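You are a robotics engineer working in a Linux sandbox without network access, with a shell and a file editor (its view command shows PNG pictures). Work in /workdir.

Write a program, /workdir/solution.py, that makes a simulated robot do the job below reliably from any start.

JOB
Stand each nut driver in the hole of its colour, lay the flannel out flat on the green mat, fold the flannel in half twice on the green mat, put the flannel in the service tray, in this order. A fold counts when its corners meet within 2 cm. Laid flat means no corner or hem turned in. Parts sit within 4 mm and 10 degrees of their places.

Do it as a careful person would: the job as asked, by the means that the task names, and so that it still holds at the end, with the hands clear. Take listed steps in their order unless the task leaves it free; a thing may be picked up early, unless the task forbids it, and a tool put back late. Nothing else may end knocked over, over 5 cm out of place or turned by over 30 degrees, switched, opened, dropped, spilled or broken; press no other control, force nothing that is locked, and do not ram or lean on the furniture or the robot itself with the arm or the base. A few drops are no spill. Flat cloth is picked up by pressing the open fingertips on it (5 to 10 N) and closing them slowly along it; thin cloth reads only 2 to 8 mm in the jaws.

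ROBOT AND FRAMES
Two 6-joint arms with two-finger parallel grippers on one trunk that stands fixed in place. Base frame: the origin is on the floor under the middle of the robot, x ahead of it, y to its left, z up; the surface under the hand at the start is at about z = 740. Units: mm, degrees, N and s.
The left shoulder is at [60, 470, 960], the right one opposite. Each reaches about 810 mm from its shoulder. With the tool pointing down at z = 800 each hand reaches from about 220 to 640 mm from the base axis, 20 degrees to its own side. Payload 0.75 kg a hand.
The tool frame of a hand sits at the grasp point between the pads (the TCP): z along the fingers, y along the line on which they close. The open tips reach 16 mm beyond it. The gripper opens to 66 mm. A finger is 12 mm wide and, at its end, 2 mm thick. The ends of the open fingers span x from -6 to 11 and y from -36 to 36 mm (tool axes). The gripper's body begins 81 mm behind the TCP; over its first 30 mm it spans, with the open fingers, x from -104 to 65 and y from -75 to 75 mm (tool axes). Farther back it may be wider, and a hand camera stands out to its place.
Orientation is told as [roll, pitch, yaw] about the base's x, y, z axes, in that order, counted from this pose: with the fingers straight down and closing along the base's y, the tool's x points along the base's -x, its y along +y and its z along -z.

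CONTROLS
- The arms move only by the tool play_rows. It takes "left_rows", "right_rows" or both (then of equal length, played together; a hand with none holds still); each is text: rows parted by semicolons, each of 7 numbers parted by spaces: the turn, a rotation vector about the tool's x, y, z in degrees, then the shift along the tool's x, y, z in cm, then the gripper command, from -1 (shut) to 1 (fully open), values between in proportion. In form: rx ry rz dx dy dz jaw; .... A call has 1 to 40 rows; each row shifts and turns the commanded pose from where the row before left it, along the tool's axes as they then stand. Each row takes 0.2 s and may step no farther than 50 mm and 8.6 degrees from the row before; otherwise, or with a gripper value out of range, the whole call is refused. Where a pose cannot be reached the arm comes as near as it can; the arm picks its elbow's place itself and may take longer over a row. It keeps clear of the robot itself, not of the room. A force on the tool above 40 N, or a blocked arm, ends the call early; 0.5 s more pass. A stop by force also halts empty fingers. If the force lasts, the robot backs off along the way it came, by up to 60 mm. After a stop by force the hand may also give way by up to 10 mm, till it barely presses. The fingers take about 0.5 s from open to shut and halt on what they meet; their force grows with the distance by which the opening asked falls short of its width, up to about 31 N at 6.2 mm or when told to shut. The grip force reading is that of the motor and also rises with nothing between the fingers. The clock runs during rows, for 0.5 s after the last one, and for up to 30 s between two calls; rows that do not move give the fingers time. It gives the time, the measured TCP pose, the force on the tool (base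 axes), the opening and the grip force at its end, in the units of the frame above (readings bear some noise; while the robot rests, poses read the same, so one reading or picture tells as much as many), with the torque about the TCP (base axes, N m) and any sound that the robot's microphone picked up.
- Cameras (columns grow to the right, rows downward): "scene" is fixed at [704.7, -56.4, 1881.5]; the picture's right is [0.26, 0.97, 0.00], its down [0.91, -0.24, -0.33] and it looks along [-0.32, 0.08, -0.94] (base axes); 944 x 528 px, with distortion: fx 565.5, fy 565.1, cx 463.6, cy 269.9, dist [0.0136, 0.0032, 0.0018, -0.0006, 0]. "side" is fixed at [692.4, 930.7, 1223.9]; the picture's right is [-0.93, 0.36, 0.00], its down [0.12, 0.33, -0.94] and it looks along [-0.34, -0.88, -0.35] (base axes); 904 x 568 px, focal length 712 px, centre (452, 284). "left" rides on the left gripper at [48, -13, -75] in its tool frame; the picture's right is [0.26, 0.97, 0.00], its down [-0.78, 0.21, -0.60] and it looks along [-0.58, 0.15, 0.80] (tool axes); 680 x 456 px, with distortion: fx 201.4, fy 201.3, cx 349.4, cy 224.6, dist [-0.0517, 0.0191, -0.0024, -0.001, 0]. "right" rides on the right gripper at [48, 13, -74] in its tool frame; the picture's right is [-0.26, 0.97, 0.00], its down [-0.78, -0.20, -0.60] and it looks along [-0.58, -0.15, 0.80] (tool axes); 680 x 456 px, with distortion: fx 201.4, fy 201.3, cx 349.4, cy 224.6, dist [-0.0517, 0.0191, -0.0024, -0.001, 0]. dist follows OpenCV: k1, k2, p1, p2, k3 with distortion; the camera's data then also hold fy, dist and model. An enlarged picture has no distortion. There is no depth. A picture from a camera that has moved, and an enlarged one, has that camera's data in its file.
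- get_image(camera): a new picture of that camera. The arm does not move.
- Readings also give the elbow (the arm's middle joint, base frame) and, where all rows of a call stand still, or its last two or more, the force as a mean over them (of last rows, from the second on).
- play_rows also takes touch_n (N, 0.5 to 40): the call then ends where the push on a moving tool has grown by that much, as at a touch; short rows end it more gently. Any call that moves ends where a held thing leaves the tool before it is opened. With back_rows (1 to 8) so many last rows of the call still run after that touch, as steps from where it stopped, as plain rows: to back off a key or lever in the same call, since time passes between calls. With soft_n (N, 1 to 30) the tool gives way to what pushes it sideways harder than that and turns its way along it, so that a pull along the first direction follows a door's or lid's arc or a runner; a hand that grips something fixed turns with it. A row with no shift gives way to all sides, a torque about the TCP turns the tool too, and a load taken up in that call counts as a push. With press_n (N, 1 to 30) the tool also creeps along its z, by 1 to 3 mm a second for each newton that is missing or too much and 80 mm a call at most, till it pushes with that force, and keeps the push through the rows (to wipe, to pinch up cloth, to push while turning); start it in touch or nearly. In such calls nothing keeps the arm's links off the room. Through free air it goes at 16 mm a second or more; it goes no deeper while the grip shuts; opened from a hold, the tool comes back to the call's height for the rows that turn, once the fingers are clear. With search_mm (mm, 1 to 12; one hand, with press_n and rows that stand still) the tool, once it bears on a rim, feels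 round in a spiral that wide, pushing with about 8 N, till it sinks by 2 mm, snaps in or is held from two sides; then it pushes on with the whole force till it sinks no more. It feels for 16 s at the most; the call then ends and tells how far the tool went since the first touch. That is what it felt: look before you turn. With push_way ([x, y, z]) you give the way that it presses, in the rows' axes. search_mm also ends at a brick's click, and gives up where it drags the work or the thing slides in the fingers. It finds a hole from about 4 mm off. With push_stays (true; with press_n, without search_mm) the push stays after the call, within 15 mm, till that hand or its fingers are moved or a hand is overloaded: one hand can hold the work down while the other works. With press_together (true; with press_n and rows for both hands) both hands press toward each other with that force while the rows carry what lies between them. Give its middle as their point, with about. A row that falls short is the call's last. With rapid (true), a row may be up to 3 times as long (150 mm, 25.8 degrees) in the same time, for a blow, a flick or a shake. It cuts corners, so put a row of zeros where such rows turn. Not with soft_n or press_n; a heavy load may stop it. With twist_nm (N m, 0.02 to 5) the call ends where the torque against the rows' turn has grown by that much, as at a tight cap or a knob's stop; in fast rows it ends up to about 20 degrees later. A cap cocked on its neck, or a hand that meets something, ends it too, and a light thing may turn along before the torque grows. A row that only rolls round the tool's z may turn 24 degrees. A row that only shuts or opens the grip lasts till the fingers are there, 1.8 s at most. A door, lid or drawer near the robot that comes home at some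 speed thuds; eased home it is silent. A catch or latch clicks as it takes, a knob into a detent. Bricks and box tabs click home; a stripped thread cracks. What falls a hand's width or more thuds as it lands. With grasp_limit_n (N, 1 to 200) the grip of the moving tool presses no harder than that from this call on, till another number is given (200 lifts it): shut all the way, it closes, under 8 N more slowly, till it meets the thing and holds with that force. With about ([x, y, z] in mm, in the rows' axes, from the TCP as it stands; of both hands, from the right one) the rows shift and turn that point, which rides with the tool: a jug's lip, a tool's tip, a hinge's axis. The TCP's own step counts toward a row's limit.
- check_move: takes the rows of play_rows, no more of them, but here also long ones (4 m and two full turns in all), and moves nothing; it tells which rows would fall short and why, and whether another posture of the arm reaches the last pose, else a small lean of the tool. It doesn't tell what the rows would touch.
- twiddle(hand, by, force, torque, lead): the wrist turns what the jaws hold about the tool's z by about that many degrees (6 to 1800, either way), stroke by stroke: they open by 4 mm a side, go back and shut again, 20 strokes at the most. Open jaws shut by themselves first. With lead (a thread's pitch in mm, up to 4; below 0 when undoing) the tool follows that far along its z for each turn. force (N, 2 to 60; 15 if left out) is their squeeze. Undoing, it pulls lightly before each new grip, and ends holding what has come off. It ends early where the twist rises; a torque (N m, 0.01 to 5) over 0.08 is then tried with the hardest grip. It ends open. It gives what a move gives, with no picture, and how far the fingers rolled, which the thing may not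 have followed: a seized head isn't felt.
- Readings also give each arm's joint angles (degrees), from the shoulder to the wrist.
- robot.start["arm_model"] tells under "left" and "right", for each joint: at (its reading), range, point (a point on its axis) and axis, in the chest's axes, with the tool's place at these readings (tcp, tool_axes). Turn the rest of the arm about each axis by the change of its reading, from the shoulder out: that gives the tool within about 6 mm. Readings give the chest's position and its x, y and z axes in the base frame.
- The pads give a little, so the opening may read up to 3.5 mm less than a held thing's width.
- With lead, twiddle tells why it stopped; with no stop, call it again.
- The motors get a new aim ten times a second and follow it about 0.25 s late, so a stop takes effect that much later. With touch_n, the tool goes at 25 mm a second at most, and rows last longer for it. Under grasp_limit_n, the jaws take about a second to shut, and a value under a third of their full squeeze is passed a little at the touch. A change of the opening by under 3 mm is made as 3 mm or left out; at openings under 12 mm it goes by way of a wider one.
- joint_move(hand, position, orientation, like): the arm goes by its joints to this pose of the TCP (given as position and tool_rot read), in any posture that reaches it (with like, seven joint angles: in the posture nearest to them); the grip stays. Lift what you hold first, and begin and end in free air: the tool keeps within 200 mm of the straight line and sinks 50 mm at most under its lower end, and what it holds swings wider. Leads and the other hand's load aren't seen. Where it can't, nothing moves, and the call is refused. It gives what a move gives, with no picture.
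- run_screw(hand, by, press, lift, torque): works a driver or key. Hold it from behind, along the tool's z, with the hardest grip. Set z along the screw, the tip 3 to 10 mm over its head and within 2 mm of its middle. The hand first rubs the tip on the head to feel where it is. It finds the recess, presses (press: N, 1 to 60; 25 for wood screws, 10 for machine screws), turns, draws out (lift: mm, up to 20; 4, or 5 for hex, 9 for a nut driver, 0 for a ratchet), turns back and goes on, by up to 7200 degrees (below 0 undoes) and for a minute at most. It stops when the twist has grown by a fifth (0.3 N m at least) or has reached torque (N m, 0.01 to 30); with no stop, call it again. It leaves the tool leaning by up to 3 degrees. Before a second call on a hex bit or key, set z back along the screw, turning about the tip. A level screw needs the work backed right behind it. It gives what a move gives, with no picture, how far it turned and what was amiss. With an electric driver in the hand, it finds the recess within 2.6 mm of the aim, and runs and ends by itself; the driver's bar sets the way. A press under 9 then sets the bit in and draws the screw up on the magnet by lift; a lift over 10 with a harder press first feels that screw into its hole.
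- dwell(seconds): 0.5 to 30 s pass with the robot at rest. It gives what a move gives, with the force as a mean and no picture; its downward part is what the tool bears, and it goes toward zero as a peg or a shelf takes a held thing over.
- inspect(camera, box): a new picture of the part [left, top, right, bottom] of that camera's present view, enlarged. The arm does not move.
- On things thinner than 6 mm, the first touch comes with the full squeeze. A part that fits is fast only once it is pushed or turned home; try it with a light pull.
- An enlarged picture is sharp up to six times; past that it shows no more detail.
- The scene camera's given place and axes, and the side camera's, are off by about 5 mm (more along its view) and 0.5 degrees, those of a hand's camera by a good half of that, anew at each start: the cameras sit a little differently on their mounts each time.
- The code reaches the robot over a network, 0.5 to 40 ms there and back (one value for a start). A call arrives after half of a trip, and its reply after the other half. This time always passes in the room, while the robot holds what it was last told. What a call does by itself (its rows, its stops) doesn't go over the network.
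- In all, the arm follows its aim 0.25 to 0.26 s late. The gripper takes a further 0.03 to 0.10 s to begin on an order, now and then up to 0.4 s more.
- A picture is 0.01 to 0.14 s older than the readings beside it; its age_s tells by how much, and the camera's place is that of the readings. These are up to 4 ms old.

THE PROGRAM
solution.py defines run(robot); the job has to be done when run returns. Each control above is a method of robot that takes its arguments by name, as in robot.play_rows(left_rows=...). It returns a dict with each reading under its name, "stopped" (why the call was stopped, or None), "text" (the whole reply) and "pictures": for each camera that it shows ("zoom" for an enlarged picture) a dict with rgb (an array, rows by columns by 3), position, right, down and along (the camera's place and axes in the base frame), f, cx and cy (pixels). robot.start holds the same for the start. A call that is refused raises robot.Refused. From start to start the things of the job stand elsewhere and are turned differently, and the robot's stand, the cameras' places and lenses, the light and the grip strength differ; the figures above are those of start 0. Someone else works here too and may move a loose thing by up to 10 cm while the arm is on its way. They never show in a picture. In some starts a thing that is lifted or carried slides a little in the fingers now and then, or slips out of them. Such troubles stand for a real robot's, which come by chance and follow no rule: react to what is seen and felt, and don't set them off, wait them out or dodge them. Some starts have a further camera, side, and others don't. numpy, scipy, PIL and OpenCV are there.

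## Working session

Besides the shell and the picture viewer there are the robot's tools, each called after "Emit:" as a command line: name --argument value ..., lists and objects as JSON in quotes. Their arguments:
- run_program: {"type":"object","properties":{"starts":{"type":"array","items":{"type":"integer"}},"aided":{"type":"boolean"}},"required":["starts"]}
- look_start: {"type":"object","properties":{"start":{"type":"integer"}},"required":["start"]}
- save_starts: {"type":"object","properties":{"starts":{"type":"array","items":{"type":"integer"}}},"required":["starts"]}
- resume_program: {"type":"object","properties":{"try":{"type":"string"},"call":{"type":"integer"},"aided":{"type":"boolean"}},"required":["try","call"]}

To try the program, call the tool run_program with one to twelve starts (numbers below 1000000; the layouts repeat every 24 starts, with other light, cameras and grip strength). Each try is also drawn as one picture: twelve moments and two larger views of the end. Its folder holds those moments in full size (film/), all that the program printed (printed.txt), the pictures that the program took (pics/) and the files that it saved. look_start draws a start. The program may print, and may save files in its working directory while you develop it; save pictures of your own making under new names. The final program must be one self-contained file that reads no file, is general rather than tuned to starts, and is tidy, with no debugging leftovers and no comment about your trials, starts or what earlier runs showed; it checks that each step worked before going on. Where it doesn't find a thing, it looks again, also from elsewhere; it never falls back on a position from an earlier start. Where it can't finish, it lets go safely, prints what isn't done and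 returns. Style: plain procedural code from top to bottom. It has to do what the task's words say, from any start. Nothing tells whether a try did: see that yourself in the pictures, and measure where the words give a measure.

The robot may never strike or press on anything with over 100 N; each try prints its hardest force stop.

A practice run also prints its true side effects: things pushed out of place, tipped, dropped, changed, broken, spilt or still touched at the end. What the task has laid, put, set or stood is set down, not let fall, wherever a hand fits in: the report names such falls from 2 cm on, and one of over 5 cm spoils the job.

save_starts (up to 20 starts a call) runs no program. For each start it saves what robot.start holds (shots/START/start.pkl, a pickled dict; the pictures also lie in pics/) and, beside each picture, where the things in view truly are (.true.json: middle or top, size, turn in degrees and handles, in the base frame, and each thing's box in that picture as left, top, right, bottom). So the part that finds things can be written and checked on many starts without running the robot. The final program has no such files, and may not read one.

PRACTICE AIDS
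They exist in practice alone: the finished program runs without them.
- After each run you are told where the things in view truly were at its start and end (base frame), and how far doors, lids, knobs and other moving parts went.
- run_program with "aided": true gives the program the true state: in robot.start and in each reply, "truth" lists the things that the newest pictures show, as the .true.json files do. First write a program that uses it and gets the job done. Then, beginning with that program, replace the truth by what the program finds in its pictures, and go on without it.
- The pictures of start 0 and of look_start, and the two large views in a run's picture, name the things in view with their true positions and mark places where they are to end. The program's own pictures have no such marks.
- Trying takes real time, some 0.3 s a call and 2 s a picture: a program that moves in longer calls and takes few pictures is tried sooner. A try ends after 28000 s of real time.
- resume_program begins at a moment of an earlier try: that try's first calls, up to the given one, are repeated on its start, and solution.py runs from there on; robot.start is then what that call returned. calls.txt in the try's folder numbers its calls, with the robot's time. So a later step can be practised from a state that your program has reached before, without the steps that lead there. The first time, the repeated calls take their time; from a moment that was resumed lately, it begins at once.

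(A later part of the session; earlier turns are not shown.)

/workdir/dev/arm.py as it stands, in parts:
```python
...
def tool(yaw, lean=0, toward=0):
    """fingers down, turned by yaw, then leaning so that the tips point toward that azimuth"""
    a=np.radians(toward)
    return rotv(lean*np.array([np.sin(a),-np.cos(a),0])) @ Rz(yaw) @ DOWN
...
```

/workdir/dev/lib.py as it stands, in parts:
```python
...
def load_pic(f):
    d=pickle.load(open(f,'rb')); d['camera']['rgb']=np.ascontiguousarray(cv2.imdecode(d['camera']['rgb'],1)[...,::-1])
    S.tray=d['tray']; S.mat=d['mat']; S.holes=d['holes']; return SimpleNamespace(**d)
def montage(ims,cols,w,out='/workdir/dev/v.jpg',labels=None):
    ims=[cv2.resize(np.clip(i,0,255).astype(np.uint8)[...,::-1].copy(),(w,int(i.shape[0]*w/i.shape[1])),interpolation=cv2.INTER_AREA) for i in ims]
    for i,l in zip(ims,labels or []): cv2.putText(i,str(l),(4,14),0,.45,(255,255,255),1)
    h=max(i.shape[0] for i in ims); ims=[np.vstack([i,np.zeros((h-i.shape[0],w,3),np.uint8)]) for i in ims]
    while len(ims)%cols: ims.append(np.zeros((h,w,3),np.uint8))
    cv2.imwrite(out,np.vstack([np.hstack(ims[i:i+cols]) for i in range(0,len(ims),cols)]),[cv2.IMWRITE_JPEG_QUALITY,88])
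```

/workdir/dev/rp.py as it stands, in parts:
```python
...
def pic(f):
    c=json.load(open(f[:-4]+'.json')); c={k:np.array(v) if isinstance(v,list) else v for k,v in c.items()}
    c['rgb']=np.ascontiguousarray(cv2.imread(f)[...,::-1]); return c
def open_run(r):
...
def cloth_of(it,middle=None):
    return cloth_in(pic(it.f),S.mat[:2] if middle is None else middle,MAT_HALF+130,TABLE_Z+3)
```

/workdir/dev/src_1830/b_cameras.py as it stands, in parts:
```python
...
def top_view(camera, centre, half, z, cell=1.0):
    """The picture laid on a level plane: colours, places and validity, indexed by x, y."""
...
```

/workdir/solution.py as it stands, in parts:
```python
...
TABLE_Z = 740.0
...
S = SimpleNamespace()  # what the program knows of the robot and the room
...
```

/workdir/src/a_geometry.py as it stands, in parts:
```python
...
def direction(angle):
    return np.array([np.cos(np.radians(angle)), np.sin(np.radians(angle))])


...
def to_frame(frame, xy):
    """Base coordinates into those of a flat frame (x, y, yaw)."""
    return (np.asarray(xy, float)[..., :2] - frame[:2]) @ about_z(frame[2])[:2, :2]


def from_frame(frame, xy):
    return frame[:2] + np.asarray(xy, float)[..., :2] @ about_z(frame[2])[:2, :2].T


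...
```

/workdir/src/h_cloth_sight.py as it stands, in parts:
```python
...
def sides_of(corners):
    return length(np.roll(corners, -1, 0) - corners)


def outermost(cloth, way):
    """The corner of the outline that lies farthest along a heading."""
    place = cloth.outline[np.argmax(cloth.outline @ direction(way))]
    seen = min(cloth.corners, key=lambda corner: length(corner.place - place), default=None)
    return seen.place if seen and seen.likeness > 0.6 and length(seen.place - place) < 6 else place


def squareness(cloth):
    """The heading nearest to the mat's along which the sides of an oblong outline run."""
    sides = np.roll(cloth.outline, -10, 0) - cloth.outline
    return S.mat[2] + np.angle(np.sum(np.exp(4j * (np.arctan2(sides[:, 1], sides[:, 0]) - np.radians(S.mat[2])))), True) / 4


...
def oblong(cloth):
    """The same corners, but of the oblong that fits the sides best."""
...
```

View /workdir/dev/v.jpg

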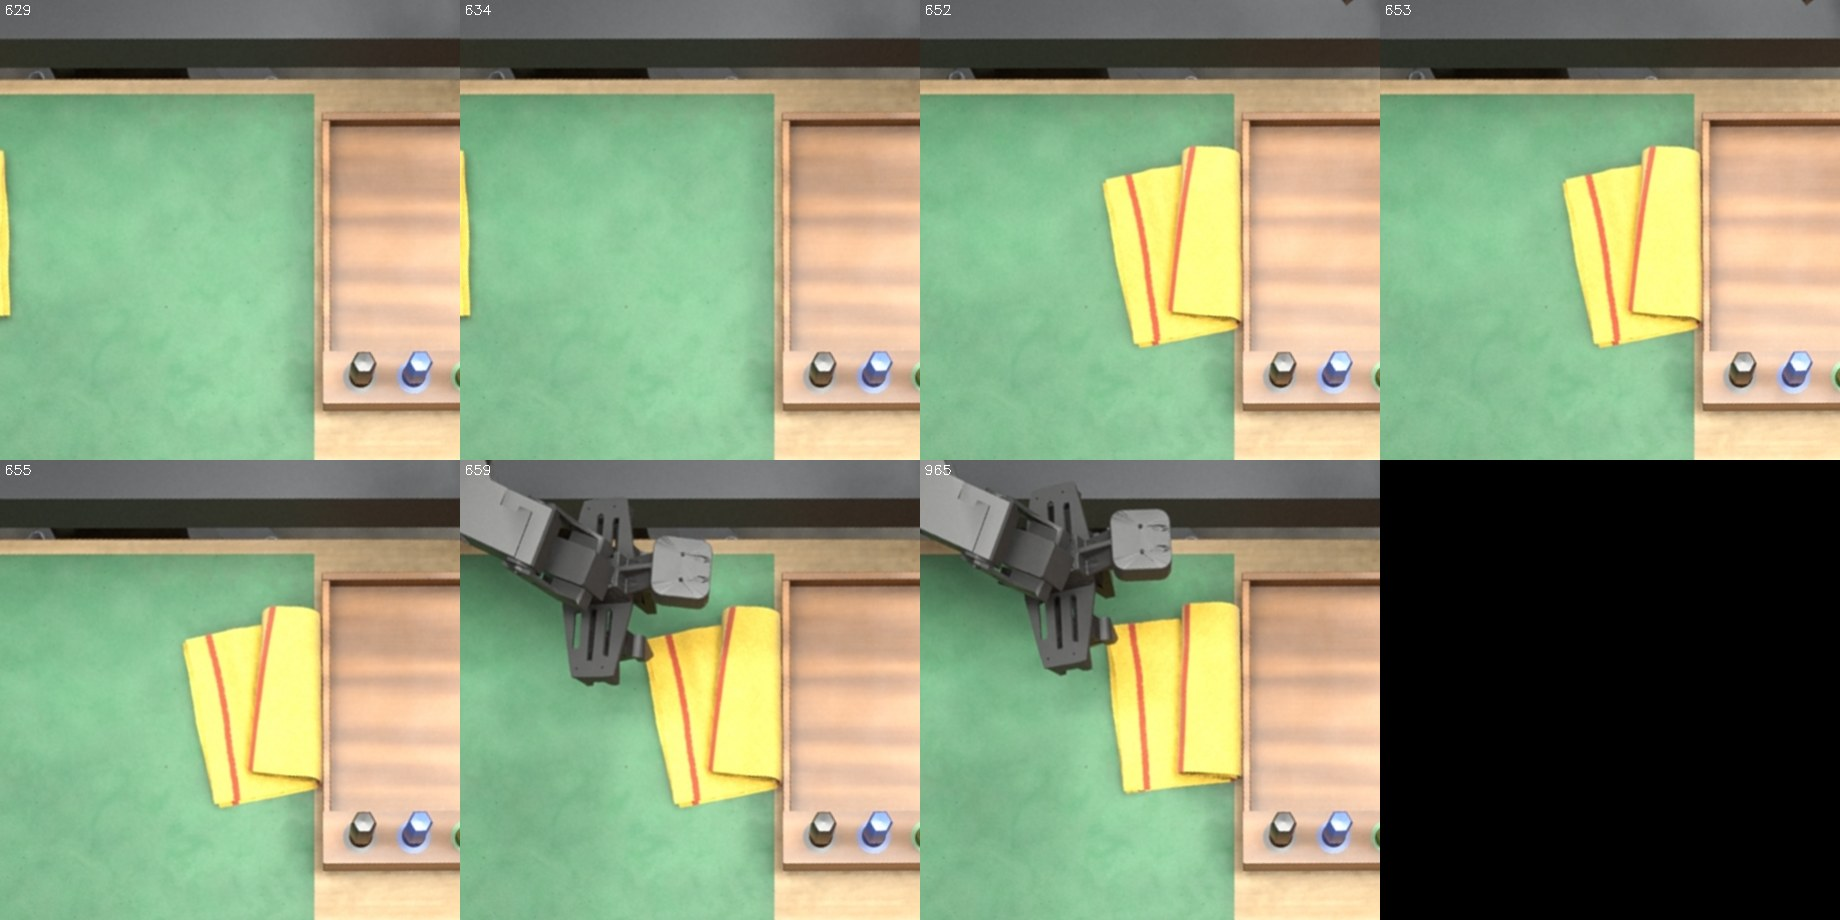

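```bash
cd /workdir; for f in runs/*/log.txt; do if grep -aq "^wall end" $f; then echo "$(dirname $f | cut -c6-) $(grep -a -A1 '^wall end' $f | head -2 | sed 's/F\[.*//; s/  */ /g' | cut -c1-110 | tr '\n' ' ') :: $(grep -a -A30 '^wall end' $f | grep -a '^PACKET' | head -1 | sed 's/  */ /g')"; fi; done; ls dev/*.md dev/*.txt 2>/dev/null; for d in $(ls -d runs/0[5-8]*_start* | awk -F_ '!s[$1]++'); do echo "$d $(grep -a '^def run' -A6 $d/solution.py | tail -6 | tr '\n' ' ' | sed 's/  */ /g' | cut -c1-170)"; done | tail -40
```

```text
102_start5 wall end [-160. -145.] 62.0 [ 398 455.5] n14 | r [475.5 78.8 795.7] e[ 1.2 -4.3 -6.3] q[ 53 63 39 2 50 -130]   :: PACKET [188.1 166.4] fold at [-70.3 326.9] way 95 inside 73
105_start101 wall end [-160. -145.] 62.0 [1506 825.3] n14 | r [474. 81.6 798. ] e[-0.9 -3.6 -4. ] q[ 53 63 38 2 51 -130]   :: PACKET [131.1 168.4] fold at [-52.3 251.5] way 96 inside -2
105_start103 wall end [-160. -145.] 62.0 [1633 939.4] n14 | r [518.6 89. 799.6] e[-4.4 -0.1 -2.4] q[ 51 64 40 -2 38 -126]   :: PACKET [189.1 166.7] fold at [-80.4 318.7] way 115 inside 66
105_start109 wall end [-160. -145.] 62.0 [1478 826.3] n14 | r [379.1 129.8 787.7] e[ 1.4 -4.9 -14.3] q[ 62 63 39 2 53 -112]   :: PACKET [184.8 171.3] fold at [-63.2 308. ] way 92 inside 55
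105_start114 wall end [-160. -145.] 62.0 [2755 1336.3] n15 | r [429.5 -17. 798.1] e[-0.5 -3.9 -3.9] q[ 53 57 44 -4 77 -127]   :: 
105_start116 wall end [-160. -145.] 62.0 [2716 1321.6] n15 | r [376.9 -17.1 798.6] e[ 0.3 -1.7 -3.4] q[ 55 49 60 2 72 -123]   :: 
106_start120 wall end [-155. -107.] 50.0 [1443 754.6] n16 | r [379. 171.6 781.8] e[ 1.8 -2.9 -8.2] q[ 62 67 36 4 43 -118]   :: PACKET [181.7 169.6] fold at [-57.7 361.3] way 94 inside 108
106_start121 wall end [-155. -107.] 50.0 [1998 1006.1] n16 | r [424.6 120. 782.5] e[-3.4 -3.9 -7.5] q[ 60 64 39 -3 47 -126]   :: PACKET [183.3 171.3] fold at [-63.6 353.2] way 99 inside 100
106_start123 wall end [-160.6 -128. ] 59.51999999999998 [1734 950.6] n16 | r [427.7 200.2 794.5] e[ 1.6 -3.3 -5.1] q[ 62 67 45 -2 8 -117]   :: PACKET [171.9 167. ] fold at [-64.5 346. ] way 98 inside 93
106_start125 wall end [-155. -107.] 50.0 [1759 889.0] n16 | r [480.4 120.5 783.6] e[ 0.3 -2.7 -6.4] q[ 55 67 37 1 38 -127]   :: PACKET [179.9 169. ] fold at [-58.1 353.9] way 95 inside 100
106_start128 wall end [-155. -107.] 50.0 [2426 1207.9] n16 | r [428.3 122.5 786.3] e[-0.7 -3.2 -3.7] q[ 58 63 41 1 45 -121]   :: PACKET [181.9 170.4] fold at [-64.7 360.8] way 102 inside 107
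106_start134 wall end [-171. -167.] 77.20000000000005 [2776 1309.1] n16 | r [312.9 254.7 808.8] e[ 5.8 -10.5 -8.4] q[ 71 67 43 1 9 -112]   :: 
106_start141 wall end [-155. -107.] 50.0 [1565 846.5] n16 | r [384.7 69.9 784.9] e[ 0. -5. -5.1] q[ 59 61 40 0 69 -120]   :: PACKET [182.2 168.2] fold at [-54.5 352. ] way 93 inside 99
runs/050_start1  begin(robot); survey(); S.standing = set(S.holes); save_state("stood") try: take_corner(look_at_cloth()) if not catch_hem(): return print("no hem") end = abreast(from_fr
runs/051_start19  load_state(robot, '/workdir/runs/050_start19/hung.pkl'); note(robot.start); S.limit = 1e9 try: R = {"rapid": True} st, free = lay_test([("slow26", [(x, 300 - x / 2) for 
runs/052_start19  load_state(robot, '/workdir/runs/050_start19/stood.pkl'); note(robot.start); S.limit = 1e9 try: out = [] for hand, y in (("left", 30), ("right", -400)): travel(hand, pos
runs/053_start0  begin(robot); survey(); S.standing = set(S.holes); save_state("stood") try: S.limit = S.last["t"] + 420 cloth = spread_flannel(); save_state("flat"); print("flat at", S.
runs/054_start1  load_state(robot, '/workdir/runs/053_start1/fold1.pkl'); note(robot.start); S.limit = 1e9 try: c = truth_now(); log("TRUTH", c.tolist()) for k, p in enumerate((c[[0, 3]]
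runs/055_start5  load_state(robot, '/workdir/runs/053_start5/fold1.pkl'); note(robot.start); S.limit = 1e9 try: c = truth_now(); log("TRUTH", c.tolist()); far = c.mean(0)[:2] for dy, ope
runs/056_start5 def run(robot): load_state(robot, '/workdir/runs/053_start5/fold1.pkl'); note(robot.start); S.limit = 1e9 try: tent_test([(-120, 190), (-40, 150), (40, 105), (110, 50)]) 
runs/057_start5  load_state(robot, '/workdir/runs/053_start5/fold1.pkl'); note(robot.start); S.limit = 1e9 try: strip = look_at_cloth() slide(strip, [strip.middle], from_frame(S.mat, [0,
runs/058_start1  load_state(robot, '/workdir/runs/053_start1/flat.pkl'); note(robot.start); S.limit = 1e9 try: cloth = look_at_cloth(); back = np.clip(farthest_left(20, home_corner()[1] 
runs/059_start1  load_state(robot, '/workdir/runs/058_start1/before.pkl'); note(robot.start); S.limit = 1e9 try: corners = np.array([[472.5, 5.], [496., -384.]]); way = heading(corners[1
runs/060_start5 def run(robot): load_state(robot, '/workdir/runs/053_start5/fold1.pkl'); note(robot.start); S.limit = 1e9 try: strip = look_at_cloth(); turn_strip(strip); look_at_cloth()
runs/061_start5 def run(robot): load_state(robot, '/workdir/runs/060_start5/turned.pkl'); note(robot.start); S.limit = 1e9 try: strip = look_at_cloth(); fold_strip(strip); look_at_cloth(
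runs/062_start5 def run(robot): load_state(robot, '/workdir/runs/060_start5/turned.pkl'); note(robot.start); S.limit = 1e9 try: grip_test([("a", (4, 6, 10), 50.0, 32, 7.0), ("b", (2, 4, 
runs/063_start5 def run(robot): load_state(robot, '/workdir/runs/060_start5/turned.pkl'); note(robot.start); S.limit = 1e9 try: strip = look_at_cloth(); fold_strip(strip); look_at_cloth(
runs/064_start5 def run(robot): load_state(robot, '/workdir/runs/060_start5/turned.pkl'); note(robot.start); S.limit = 1e9 try: strip = look_at_cloth(); fold_over(strip, (5, 11), (28, 18
runs/065_start5 def run(robot): load_state(robot, '/workdir/runs/064_start5/fold2.pkl'); note(robot.start); S.limit = 1e9 try: tell("wait0"); S.robot.dwell(seconds=10); tell("wait10"); p
runs/066_start5  load_state(robot, '/workdir/runs/064_start5/above193.pkl'); note(robot.start); S.limit = 1e9 try: left, span, way = S.end; edge = left + FLAP * direction(way) lead_edge(
runs/067_start5 def run(robot): load_state(robot, '/workdir/runs/060_start5/turned.pkl'); note(robot.start); S.limit = 1e9 try: strip = look_at_cloth(); fold_over(strip, (7, 15), (28, 18
runs/068_start5 def run(robot): load_state(robot, '/workdir/runs/060_start5/turned.pkl'); note(robot.start); S.limit = 1e9 try: film_test([(12, 12), (25, 25), (40, 40)][variant(68)], 44.
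runs/069_start5 def run(robot): load_state(robot, '/workdir/runs/060_start5/turned.pkl'); note(robot.start); S.limit = 1e9 try: film_test([(12, 12), (25, 25), (40, 40)][variant(68)], 44.
runs/070_start5 def run(robot): load_state(robot, '/workdir/runs/060_start5/turned.pkl'); note(robot.start); S.limit = 1e9 try: film_test([(12, 12), (25, 25), (40, 40)][variant(68)], 44.
runs/071_start5 def run(robot): load_state(robot, '/workdir/runs/060_start5/turned.pkl'); note(robot.start); S.limit = 1e9 try: strip = look_at_cloth(); fold_over(strip, (5, 11), (28, 18
runs/072_start5  load_state(robot, '/workdir/runs/071_start5/above193.pkl'); note(robot.start); S.limit = 1e9 try: left, span, way = S.end; c = left + [-40, -60]; left = left + 12 * dire
runs/073_start1 def run(robot): load_state(robot, '/workdir/runs/053_start1/flat.pkl'); note(robot.start); S.limit = 1e9 try: strip = fold_over(look_at_cloth(), FIRST_FOLD); pairs("fold1
runs/074_start11  begin(robot); survey(); save_state("surveyed") try: stand_drivers(); save_state("stood") S.limit = S.last["t"] + 420 cloth = spread_flannel(); save_state("flat"); print(
runs/075_start31  load_state(robot, '/workdir/runs/074_start31/round54.pkl'); note(robot.start); S.limit = 1e9 try: cloth = look_at_cloth(); span, side = lift_edge(cloth); save_state("hun
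runs/076_start31  def rows(ws, **o): t = "; ".join("0 0 0 0 0 0 %.4f" % (2 * w / 66 - 1) for w in ws); r = robot.play_rows(left_rows=t, right_rows=t, **o) return ["%.0f/%.0f" % (r[h + "_w
runs/077_start31  def go(rows, **o): t = "; ".join("0 0 0 0 %.2f %.2f %.4f" % (y, z, 2 * w / 66 - 1) for y, z, w in rows); r = robot.play_rows(left_rows=t, right_rows=t, **o) return ",".j
runs/078_start31  load_state(robot, '/workdir/runs/075_start31/hung.pkl'); note(robot.start); S.limit = 1e9 try: H = ["left"] set_opening(H, 0.0, 2, grasp_limit_n=200); set_opening(H, 0.4
runs/079_start1 def run(robot): load_state(robot, '/workdir/runs/053_start1/flat.pkl'); note(robot.start); S.limit = 1e9 try: S.standing = set(S.holes); cloth = look_at_cloth(); strip = 
runs/080_start1  load_state(robot, '/workdir/runs/079_start1/packet77.pkl'); note(robot.start); S.limit = 1e9 try: packet = look_at_cloth(); fold, way = last_fold(packet) slide(packet, [
runs/081_start1 def run(robot): load_state(robot, '/workdir/runs/080_start1/ready.pkl'); note(robot.start); S.limit = 1e9 try: fold_pinch_test() except Exception as e: import traceback; 
runs/082_start1  load_state(robot, '/workdir/runs/080_start1/ready.pkl'); note(robot.start); S.limit = 1e9 try: ws = [66, 66, 66, 66, 60, 54, 48, 42, 36, 30, 24, 18, 12, 0, 0, 0, 0] nose
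runs/083_start1  load_state(robot, '/workdir/runs/079_start1/packet77.pkl'); note(robot.start); S.limit = 1e9 try: ws = [66, 66, 66, 66, 60, 54, 48, 42, 36, 30, 24, 18, 12, 0, 0, 0, 0] n
runs/084_start1  load_state(robot, '/workdir/runs/079_start1/packet77.pkl'); note(robot.start); S.limit = 1e9 try: ws = [66, 66, 66, 66, 60, 54, 48, 42, 36, 30, 24, 18, 12, 12] nose_test
runs/085_start1 def run(robot): load_state(robot, '/workdir/runs/079_start1/packet77.pkl'); note(robot.start); S.limit = 1e9 try: saw_test() except Exception as e: import traceback; log(
runs/086_start1 def run(robot): load_state(robot, '/workdir/runs/079_start1/packet77.pkl'); note(robot.start); S.limit = 1e9 try: bite_test(bite=12) except Exception as e: import traceba
runs/087_start1 def run(robot): load_state(robot, '/workdir/runs/079_start1/fold2.pkl'); note(robot.start); S.limit = 1e9 try: stow_flannel(); tell("end") except Exception as e: import t
runs/088_start1 def run(robot): load_state(robot, '/workdir/runs/087_start1/packet79.pkl'); note(robot.start); S.limit = 1e9 try: stow_flannel(); tell("end") except Exception as e: impor
runs/089_start1  load_state(robot, '/workdir/runs/087_start1/packet79.pkl'); note(robot.start); S.limit = 1e9 try: packet = look_at_cloth(); c = four_corners(packet); log("CORNERS", to_f
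```

```bash
cd /workdir; cat > dev/t90.py <<'E'
# the last pictures of folded states: fold-1 close-ups, packet on the mat, packet in the tray
exec(open('/workdir/dev/rp.py').read())
ims=[]; labs=[]
for r in sys.argv[1:]:
    items=[it for it in open_run('107_'+r) if it.kind=='scenez']
    fs=np.array([it.focal for it in items]); big=[i for i in range(len(items)) if fs[i]>1.8*np.median(fs)]
    last=big[-2:]; whole=cloth_of(items[last[0]-1]); w=squareness(whole)
    for i,side in zip(last,(45,-45)):
        ims.append(top_view(pic(items[i].f),outermost(whole,w+side)-22*direction(w+side),42,TABLE_Z+3,84/300)[0]); labs.append('%s %d'%(r,items[i].n))
    pk=[]
    for it in items[last[1]+1:]:
        c=cloth_of(it)
        if c is not None and .22<c.share<.29 and abs(sides_of(oblong(c))[0]-198)<16 and to_frame(S.mat,c.middle)[1]<0: pk.append((it,c))
    for it,c in pk[:3][-1:]+[(items[-1],cloth_of(items[-1],from_frame(S.mat,[0,200])))]:
        ims.append(top_view(pic(it.f),c.middle,115,TABLE_Z+6,230/300)[0]); labs.append('%s %d'%(r,it.n))
montage(ims,4,300,labels=labs)
E
python3 dev/t90.py 205 210 202 200 204
```

```text
(no output)
```

View /workdir/dev/v.jpg

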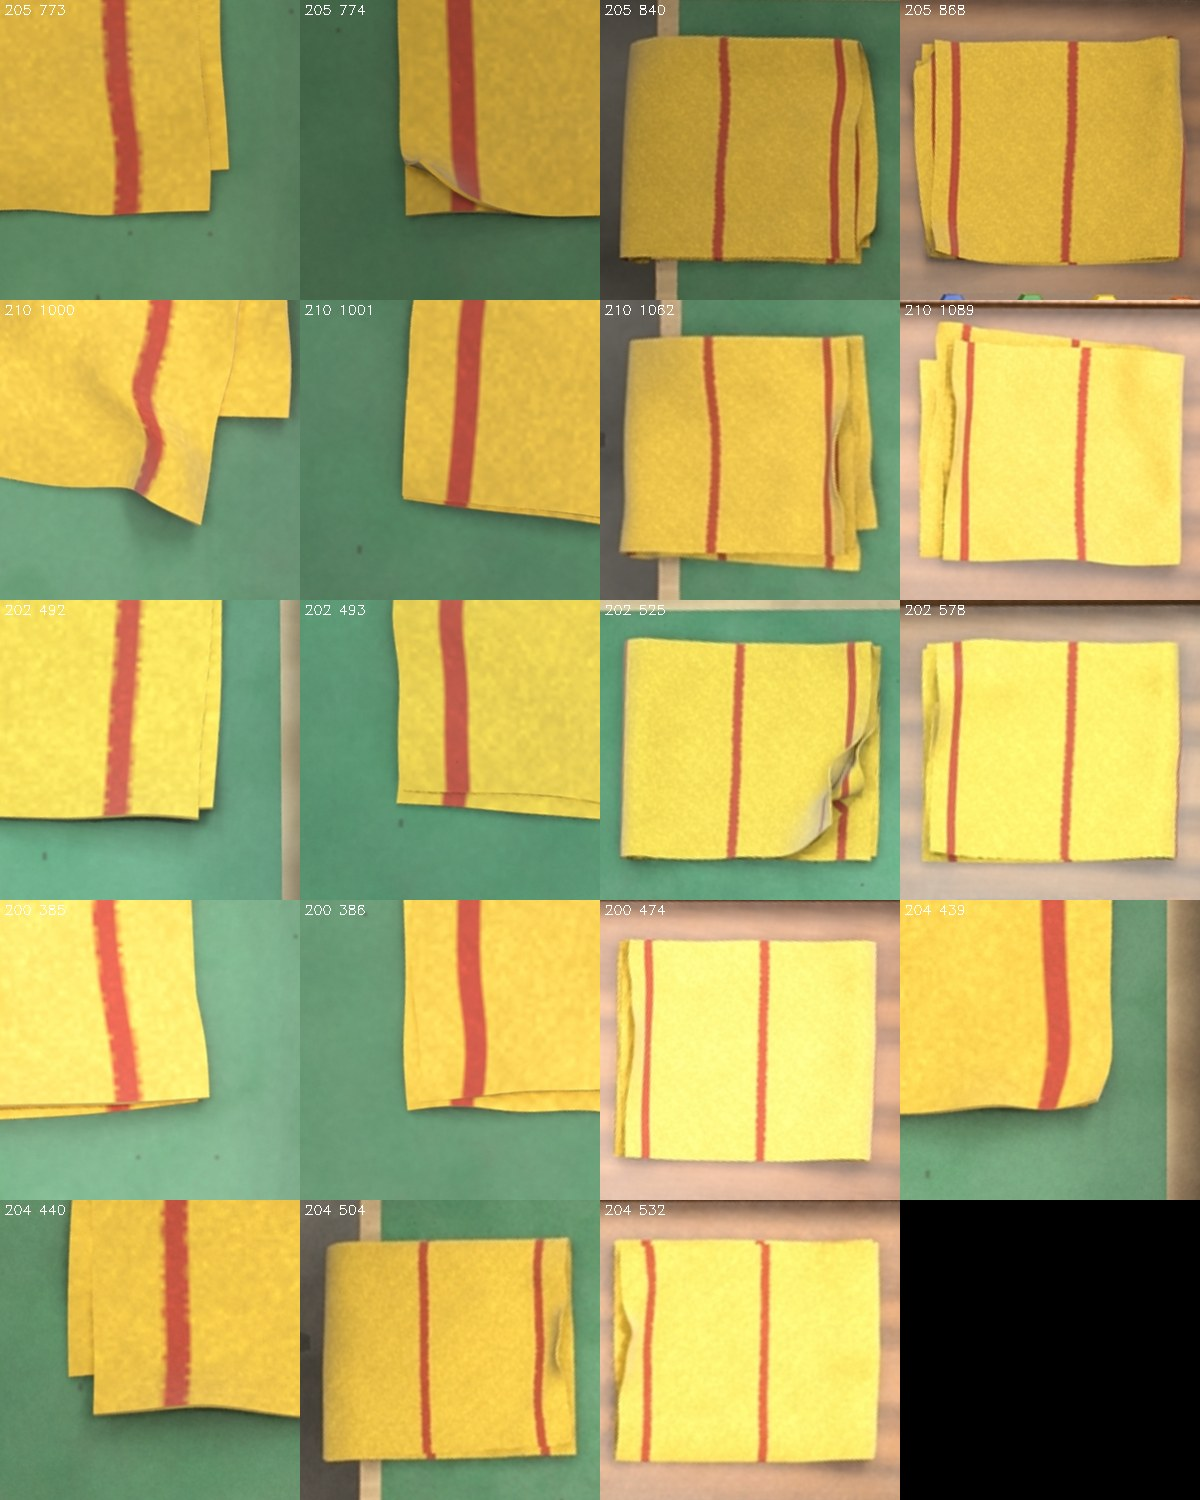

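```bash
cd /workdir; for s in 122 127; do grep -a -n "HELD fold" -B14 -A26 runs/106_start$s/log.txt | head -44 | grep -av "^[0-9]*-lead edge\|cloth share\|^[0-9]*-TRUTH" | sed 's/  */ /g; s/array//g' | cut -c1-150; ls runs/106_start$s/h*.jpg | tr '\n' ' ' | sed 's#runs/106_start[0-9]*/##g'; echo; done
```

```text
689- pic c115_scenez
692-EDGE 396.4411127047188 -97.25331798206692 -285.59200926790186 -1.856141397308619
693-STATE edge115 t 898.2
694-[1860 902.1] n17 | r [ 344. -624.6 722.5] e[-2.3 1.2 -4.7] q[-51 57 91 37 89 -66] F[-4 6 5] w66.1 g0 
695-[1861 902.9] n1 | r [ 345.7 -626.8 724.3] e[-0.6 -1. -2.8] q[-51 56 90 37 89 -66] F[ 1 -2 -5] w66.1 g0 
696-[1861 903.6] n1 | r [ 345.3 -626.4 726.7] e[-1. -0.6 -0.5] q[-51 56 91 37 89 -66] F[ 2 -3 -6] w66.1 g0 
697- pic c116_scenez
698-[1864 905.4] n6 | r [ 348.8 -574.5 726.2] e[ 0.7 -3.6 -1. ] q[-46 52 101 42 82 -67] F[ 4 -5 -6] w66.1 g0 
699-[1868 907.3] n7 | r [ 348.1 -573.5 768.5] e[ 0. -2.7 -0.7] q[-46 45 104 41 84 -66] F[ 4 -4 -6] w66.1 g0 
700- pic c117_rightz
701-TIPS [ 61 -31 -52] [66.1]
702-[1878 909.8] n10 | r [ 347.6 -584.5 746.7] e[0. 1.8 0.7] q[-47 50 100 40 85 -66] F[-4 5 6] w2.4 g33 
703:HELD fold 2.4 33.0
704- pic c118_rightz
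705-TIPS [ 54 -17 -26] [2.4]
707-[1886 911.4] n5 | r [ 350.1 -585.3 755.3] e[ 2.5 -2.2 1.3] q[-38 29 117 31 56 -55] F[ 5 -4 -5] w2.1 g33 
709-[1893 913.3] n7 | r [ 349.9 -570.5 767.7] e[ 1.9 -0.3 1.7] q[-10 16 132 -24 33 17] F[3 0 0] w2.1 g33 
711-[1900 915.1] n6 | r [ 348.6 -544.4 773.1] e[-0.3 0. -0.9] q[ 16 29 129 -55 59 68] F[-5 -1 5] w2.1 g33 
713-[1906 916.8] n6 | r [ 353.2 -474.6 783.9] e[ 2. -1.2 1.9] q[ 21 21 127 -39 54 58] F[-1 -1 -4] w2.1 g33 
715-[1919 919.1] n9 | r [ 355.2 -361.6 788.5] e[ 0.5 -1.1 2.5] q[ 23 15 126 -6 42 34] F[-1 -2 -4] w2.1 g33 
717-[1927 920.6] n5 | r [ 356.8 -306.1 784.4] e[ 0.2 -3.7 -1.6] q[ 25 16 124 8 38 26] F[-6 -3 1] w2.1 g33 
718- pic c119_scenez
719-MARKS [-159. -50.9 78. ] 65
720-LACK 14.9
722-[1933 921.6] n2 | r [ 359. -288.2 785.4] e[ 1.9 -0.7 -0.6] q[ 25 17 124 16 36 19] F[1 1 3] w2.1 g33 
723- pic c120_scenez
724-MARKS [-165.5 -45.1 63. ] 127
725-LACK -5.9
727-[1938 922.7] n2 | r [ 359.4 -284.6 762. ] e[ 2.3 -0.2 -0. ] q[ 23 20 126 28 31 6] F[1 2 3] w2.1 g33 
728-[1941 923.4] n1 | r [ 357.9 -285.1 762.1] e[ 0.8 -0.8 0.1] q[ 23 20 126 29 30 6] F[ 5 2 -4] w2.1 g33 
729- pic c121_scenez
h112_top.jpg h113_top.jpg h117_right.jpg h118_right.jpg h121_923.jpg h123_top.jpg h125_top.jpg h127_top.jpg h129_989.jpg h129_top.jpg h155_top.jpg h156_top.jpg 
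518- pic c057_scenez
521-EDGE 396.5563389369067 -94.86584021154573 -285.73038033162123 -0.1459475393695584
522-STATE edge57 t 686.6
523-[1160 690.3] n15 | r [ 496.4 -478. 727.7] e[ 1.5 -3.9 0.6] q[-24 60 79 53 83 -50] F[-7 3 6] w65.9 g0 
524-[1161 691.0] n1 | r [ 496.8 -475.5 725.4] e[ 1.9 -1.3 -1.8] q[-24 61 79 54 83 -51] F[ 3 -2 1] w65.9 g0 
525-[1162 691.7] n1 | r [ 494.1 -473.9 726.4] e[-0.8 0.3 -0.7] q[-24 61 79 54 84 -51] F[ 3 -2 -1] w65.9 g0 
526- pic c058_scenez
527-[1164 693.6] n6 | r [ 493.3 -418.7 721.9] e[-1.6 0.5 -5.2] q[-17 59 85 58 78 -52] F[ 8 -4 -7] w65.9 g0 
528-[1168 695.5] n7 | r [ 493.3 -418.3 763.8] e[-1.6 0.9 -5.4] q[-17 52 88 58 80 -49] F[ 8 -3 -7] w65.9 g0 
529- pic c059_rightz
530-TIPS [ 71 -36 -39] [65.9]
531-[1177 698.1] n10 | r [ 495.8 -435.4 746.2] e[ 0.9 -0.8 0.2] q[-19 56 85 57 80 -50] F[-4 2 5] w9.2 g33 
532:HELD fold 9.2 33.0
533- pic c060_rightz
534-TIPS [ 68 -25 -18] [9.2]
536-[1186 699.7] n5 | r [ 495.1 -431.1 750.6] e[ 0.2 0.3 -3.4] q[ -9 40 95 36 57 -31] F[ 8 -2 -1] w9.5 g33 
538-[1193 701.6] n7 | r [ 493.9 -416.9 766.5] e[-0.9 1.6 0.5] q[ 14 36 94 -18 56 26] F[-9 -2 2] w9.2 g33 
540-[1200 703.4] n6 | r [ 494.1 -390.9 773.3] e[-0.8 1.8 -0.7] q[ 29 51 78 -43 84 49] F[-8 -5 3] w2.2 g12 
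542-[1205 705.1] n6 | r [ 493.6 -321.9 776.3] e[-1.2 -0.2 -5.7] q[ 32 49 73 -31 81 45] F[-1 -1 -4] w2.2 g11 
544-[1216 707.5] n9 | r [ 493.6 -210.2 780.4] e[-1.1 -1.5 -5.6] q[32 46 71 -6 68 37] F[ 1 0 -4] w2.2 g12 
546-[1222 709.1] n5 | r [ 494.3 -150.4 785.6] e[-0.4 0.1 -0.4] q[34 47 66 3 65 35] F[-9 -6 2] w2.2 g11 
547- pic c061_scenez
548-MARKS [-181. -75.9 79. ] 30
549-LACK 40.9
551-[1228 710.3] n3 | r [ 494.9 -108.9 785. ] e[ 0.3 0.8 -1. ] q[36 51 61 8 64 35] F[-10 -8 1] w2.2 g12 
552- pic c062_scenez
553-MARKS [-189. -67.8 40. ] 48
554-LACK -6.2
556-[1232 711.3] n2 | r [ 495.8 -108.3 761. ] e[ 1.2 -1.4 -1. ] q[35 52 65 13 57 30] F[2 2 2] w2.2 g11 
557-[1234 712.0] n1 | r [ 495.2 -108.2 758.9] e[ 0.5 -1.4 -3.1] q[35 52 65 14 57 30] F[9 4 1] w2.2 g11 
558-[1236 712.9] n1 | r [ 493.9 -107.9 758.3] e[-0.7 -1.1 -3.7] q[35 51 65 14 57 30] F[10 6 -1] w2.2 g11 
--
1055- pic c131_scenez
h054_top.jpg h055_top.jpg h059_right.jpg h060_right.jpg h063_714.jpg h065_top.jpg h067_top.jpg h069_top.jpg h071_780.jpg h071_top.jpg h128_top.jpg h129_top.jpg h133_right.jpg h134_right.jpg h137_1326.jpg h139_top.jpg h141_1355.jpg h141_top.jpg 
```

```bash
cd /workdir; cat > dev/t91.py <<'E'
exec(open('/workdir/dev/lib.py').read())
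ims=[]; labs=[]
for r,ns in (('106_start122',(117,118,119,120,121)),('106_start127',(59,60,61,62,63)),('106_start127',(133,134,135,136,137))):
    d='/workdir/runs/'+r
    for n in ns[:2]:
        ims.append(cv2.imread(d+'/h%03d_right.jpg'%n)[...,::-1]); labs.append(r[-3:]+' %d'%n)
    for n in ns[2:]:
        f=glob.glob(d+'/c%03d_*.pkl'%n)
        if f:
            p=load_pic(f[0]); tip=p.tool['right'][0] if hasattr(p,'tool') else S.mat
            ims.append(top_view(p.camera,tip[:2]+[0,-50],170,TABLE_Z+5,1.0)[0]); labs.append(r[-3:]+' %d'%n)
montage(ims,5,360,labels=labs)
E
python3 dev/t91.py
```

```text
(no output)
```

View /workdir/dev/v.jpg

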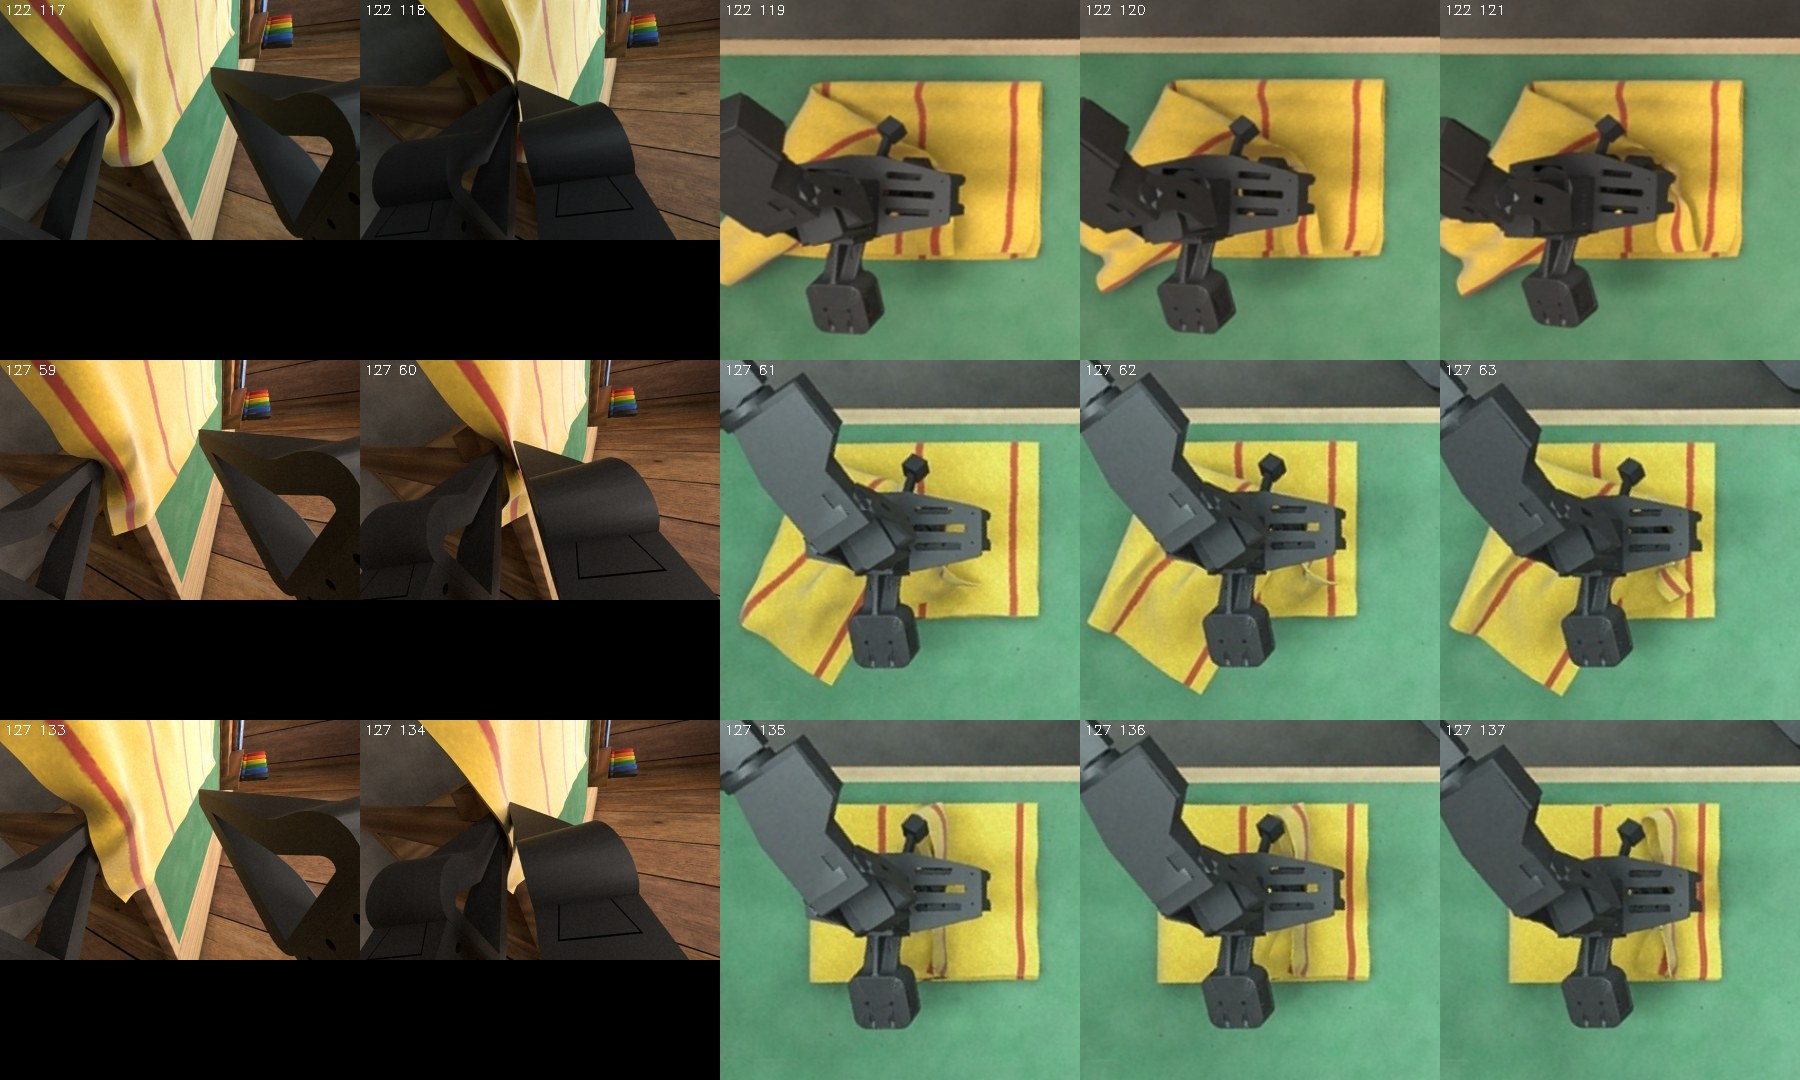

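```bash
cd /workdir; cat > dev/t92.py <<'E'
exec(open('/workdir/dev/lib.py').read())
ims=[]; labs=[]
for f in sorted(glob.glob('/workdir/runs/106_start*/log.txt')):
    L=open(f,errors='ignore').read().split('\n'); d=os.path.dirname(f)
    for i,l in enumerate(L):
        if l.startswith('HELD fold'):
            nxt=[x for x in L[i:i+70] if x.startswith(('GAPS2 lowered','wall end'))]
            if not nxt or nxt[0].startswith('wall'): continue
            n=[int(x.split('c')[2][:3]) for x in L[i-4:i] if 'rightz' in x][0]
            im=cv2.imread(d+'/h%03d_right.jpg'%n)[...,::-1].astype(float); h,w=im.shape[:2]
            ims.append((255*(im[:h*4//5,:w*2//3]/255)**0.6).astype(np.uint8)); labs.append(d[-3:]+' '+l[10:14]+' '+nxt[0].split('3d')[1])
            print(d[-3:],[x for x in L[i-4:i] if x.startswith('TIPS')],[x[:75] for x in L[i-16:i] if x.startswith('EDGE')][-1:],l,[x for x in L[i:i+3] if x.startswith('TIPS')])
montage(ims,5,370,labels=labs)
E
python3 dev/t92.py | sed 's/\(\.[0-9]\)[0-9]*/\1/g'
```

```text
120 ['TIPS [ 63 -33 -38] [66.0]'] ['EDGE 392.5 -89.6 -284.3 -0.5'] HELD fold 11.0 32.4 ['TIPS [ 65 -21 -14] [11.0]']
121 ['TIPS [ 75 -42 -22] [66.1]'] ['EDGE 395.6 -88.7 -285.5 -0.1'] HELD fold 7.6 33.1 ['TIPS [ 74 -27  -8] [7.6]']
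122 ['TIPS [ 61 -31 -52] [66.1]'] ['EDGE 396.4 -97.2 -285.5 -1.8'] HELD fold 2.4 33.0 ['TIPS [ 54 -17 -26] [2.4]']
123 ['TIPS [ 76 -36 -27] [66.0]'] ['EDGE 393.0 -86.1 -280.4 0.6'] HELD fold 2.2 33.1 ['TIPS [ 75 -21  -4] [2.2]']
125 ['TIPS [ 77 -35 -34] [66.1]'] ['EDGE 398.9 -91.6 -282.8 0.8'] HELD fold 2.3 26.9 ['TIPS [ 75 -21 -10] [2.3]']
127 ['TIPS [ 71 -36 -39] [65.9]'] ['EDGE 396.5 -94.8 -285.7 -0.1'] HELD fold 9.2 33.0 ['TIPS [ 68 -25 -18] [9.2]']
127 ['TIPS [ 75 -37 -28] [65.9]'] ['EDGE 395.9 -90.1 -287.1 0.3'] HELD fold 2.7 33.3 ['TIPS [ 68 -23 -26] [2.7]']
128 ['TIPS [ 59 -15  -7] [65.9]'] ['EDGE 394.0 -97.6 -283.9 0.5'] HELD fold 11.0 21.6 ['TIPS [58  0  8] [11.0]']
128 ['TIPS [ 69 -35 -38] [65.9]'] ['EDGE 394.9 -84.4 -283.8 -0.1'] HELD fold 9.3 23.8 ['TIPS [ 65  -9 -30] [9.3]']
130 ['TIPS [ 61 -32 -49] [66.0]'] ['EDGE 396.1 -90.4 -286.9 -1.5'] HELD fold 3.5 31.2 ['TIPS [ 58 -15 -30] [3.5]']
134 ['TIPS [ 81 -32 -33] [66.1]'] ['EDGE 395.6 -56.7 -280.6 1.2'] HELD fold 2.4 25.3 ['TIPS [ 80 -19 -10] [2.4]']
140 ['TIPS [ 67 -30 -42] [66.0]'] ['EDGE 398.0 -88.7 -286.3 -0.0'] HELD fold 3.6 33.1 ['TIPS [ 63 -15 -27] [3.6]']
140 ['TIPS [ 63 -28 -48] [66.0]'] ['EDGE 395.8 -89.3 -285.4 -0.0'] HELD fold 6.3 3.3 ['TIPS [ 61 -14 -29] [6.3]']
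141 ['TIPS [ 55 -27 -47] [66.0]'] ['EDGE 391.4 -83.4 -280.9 0.0'] HELD fold 9.8 22.2 ['TIPS [ 56 -11 -27] [9.8]']
```

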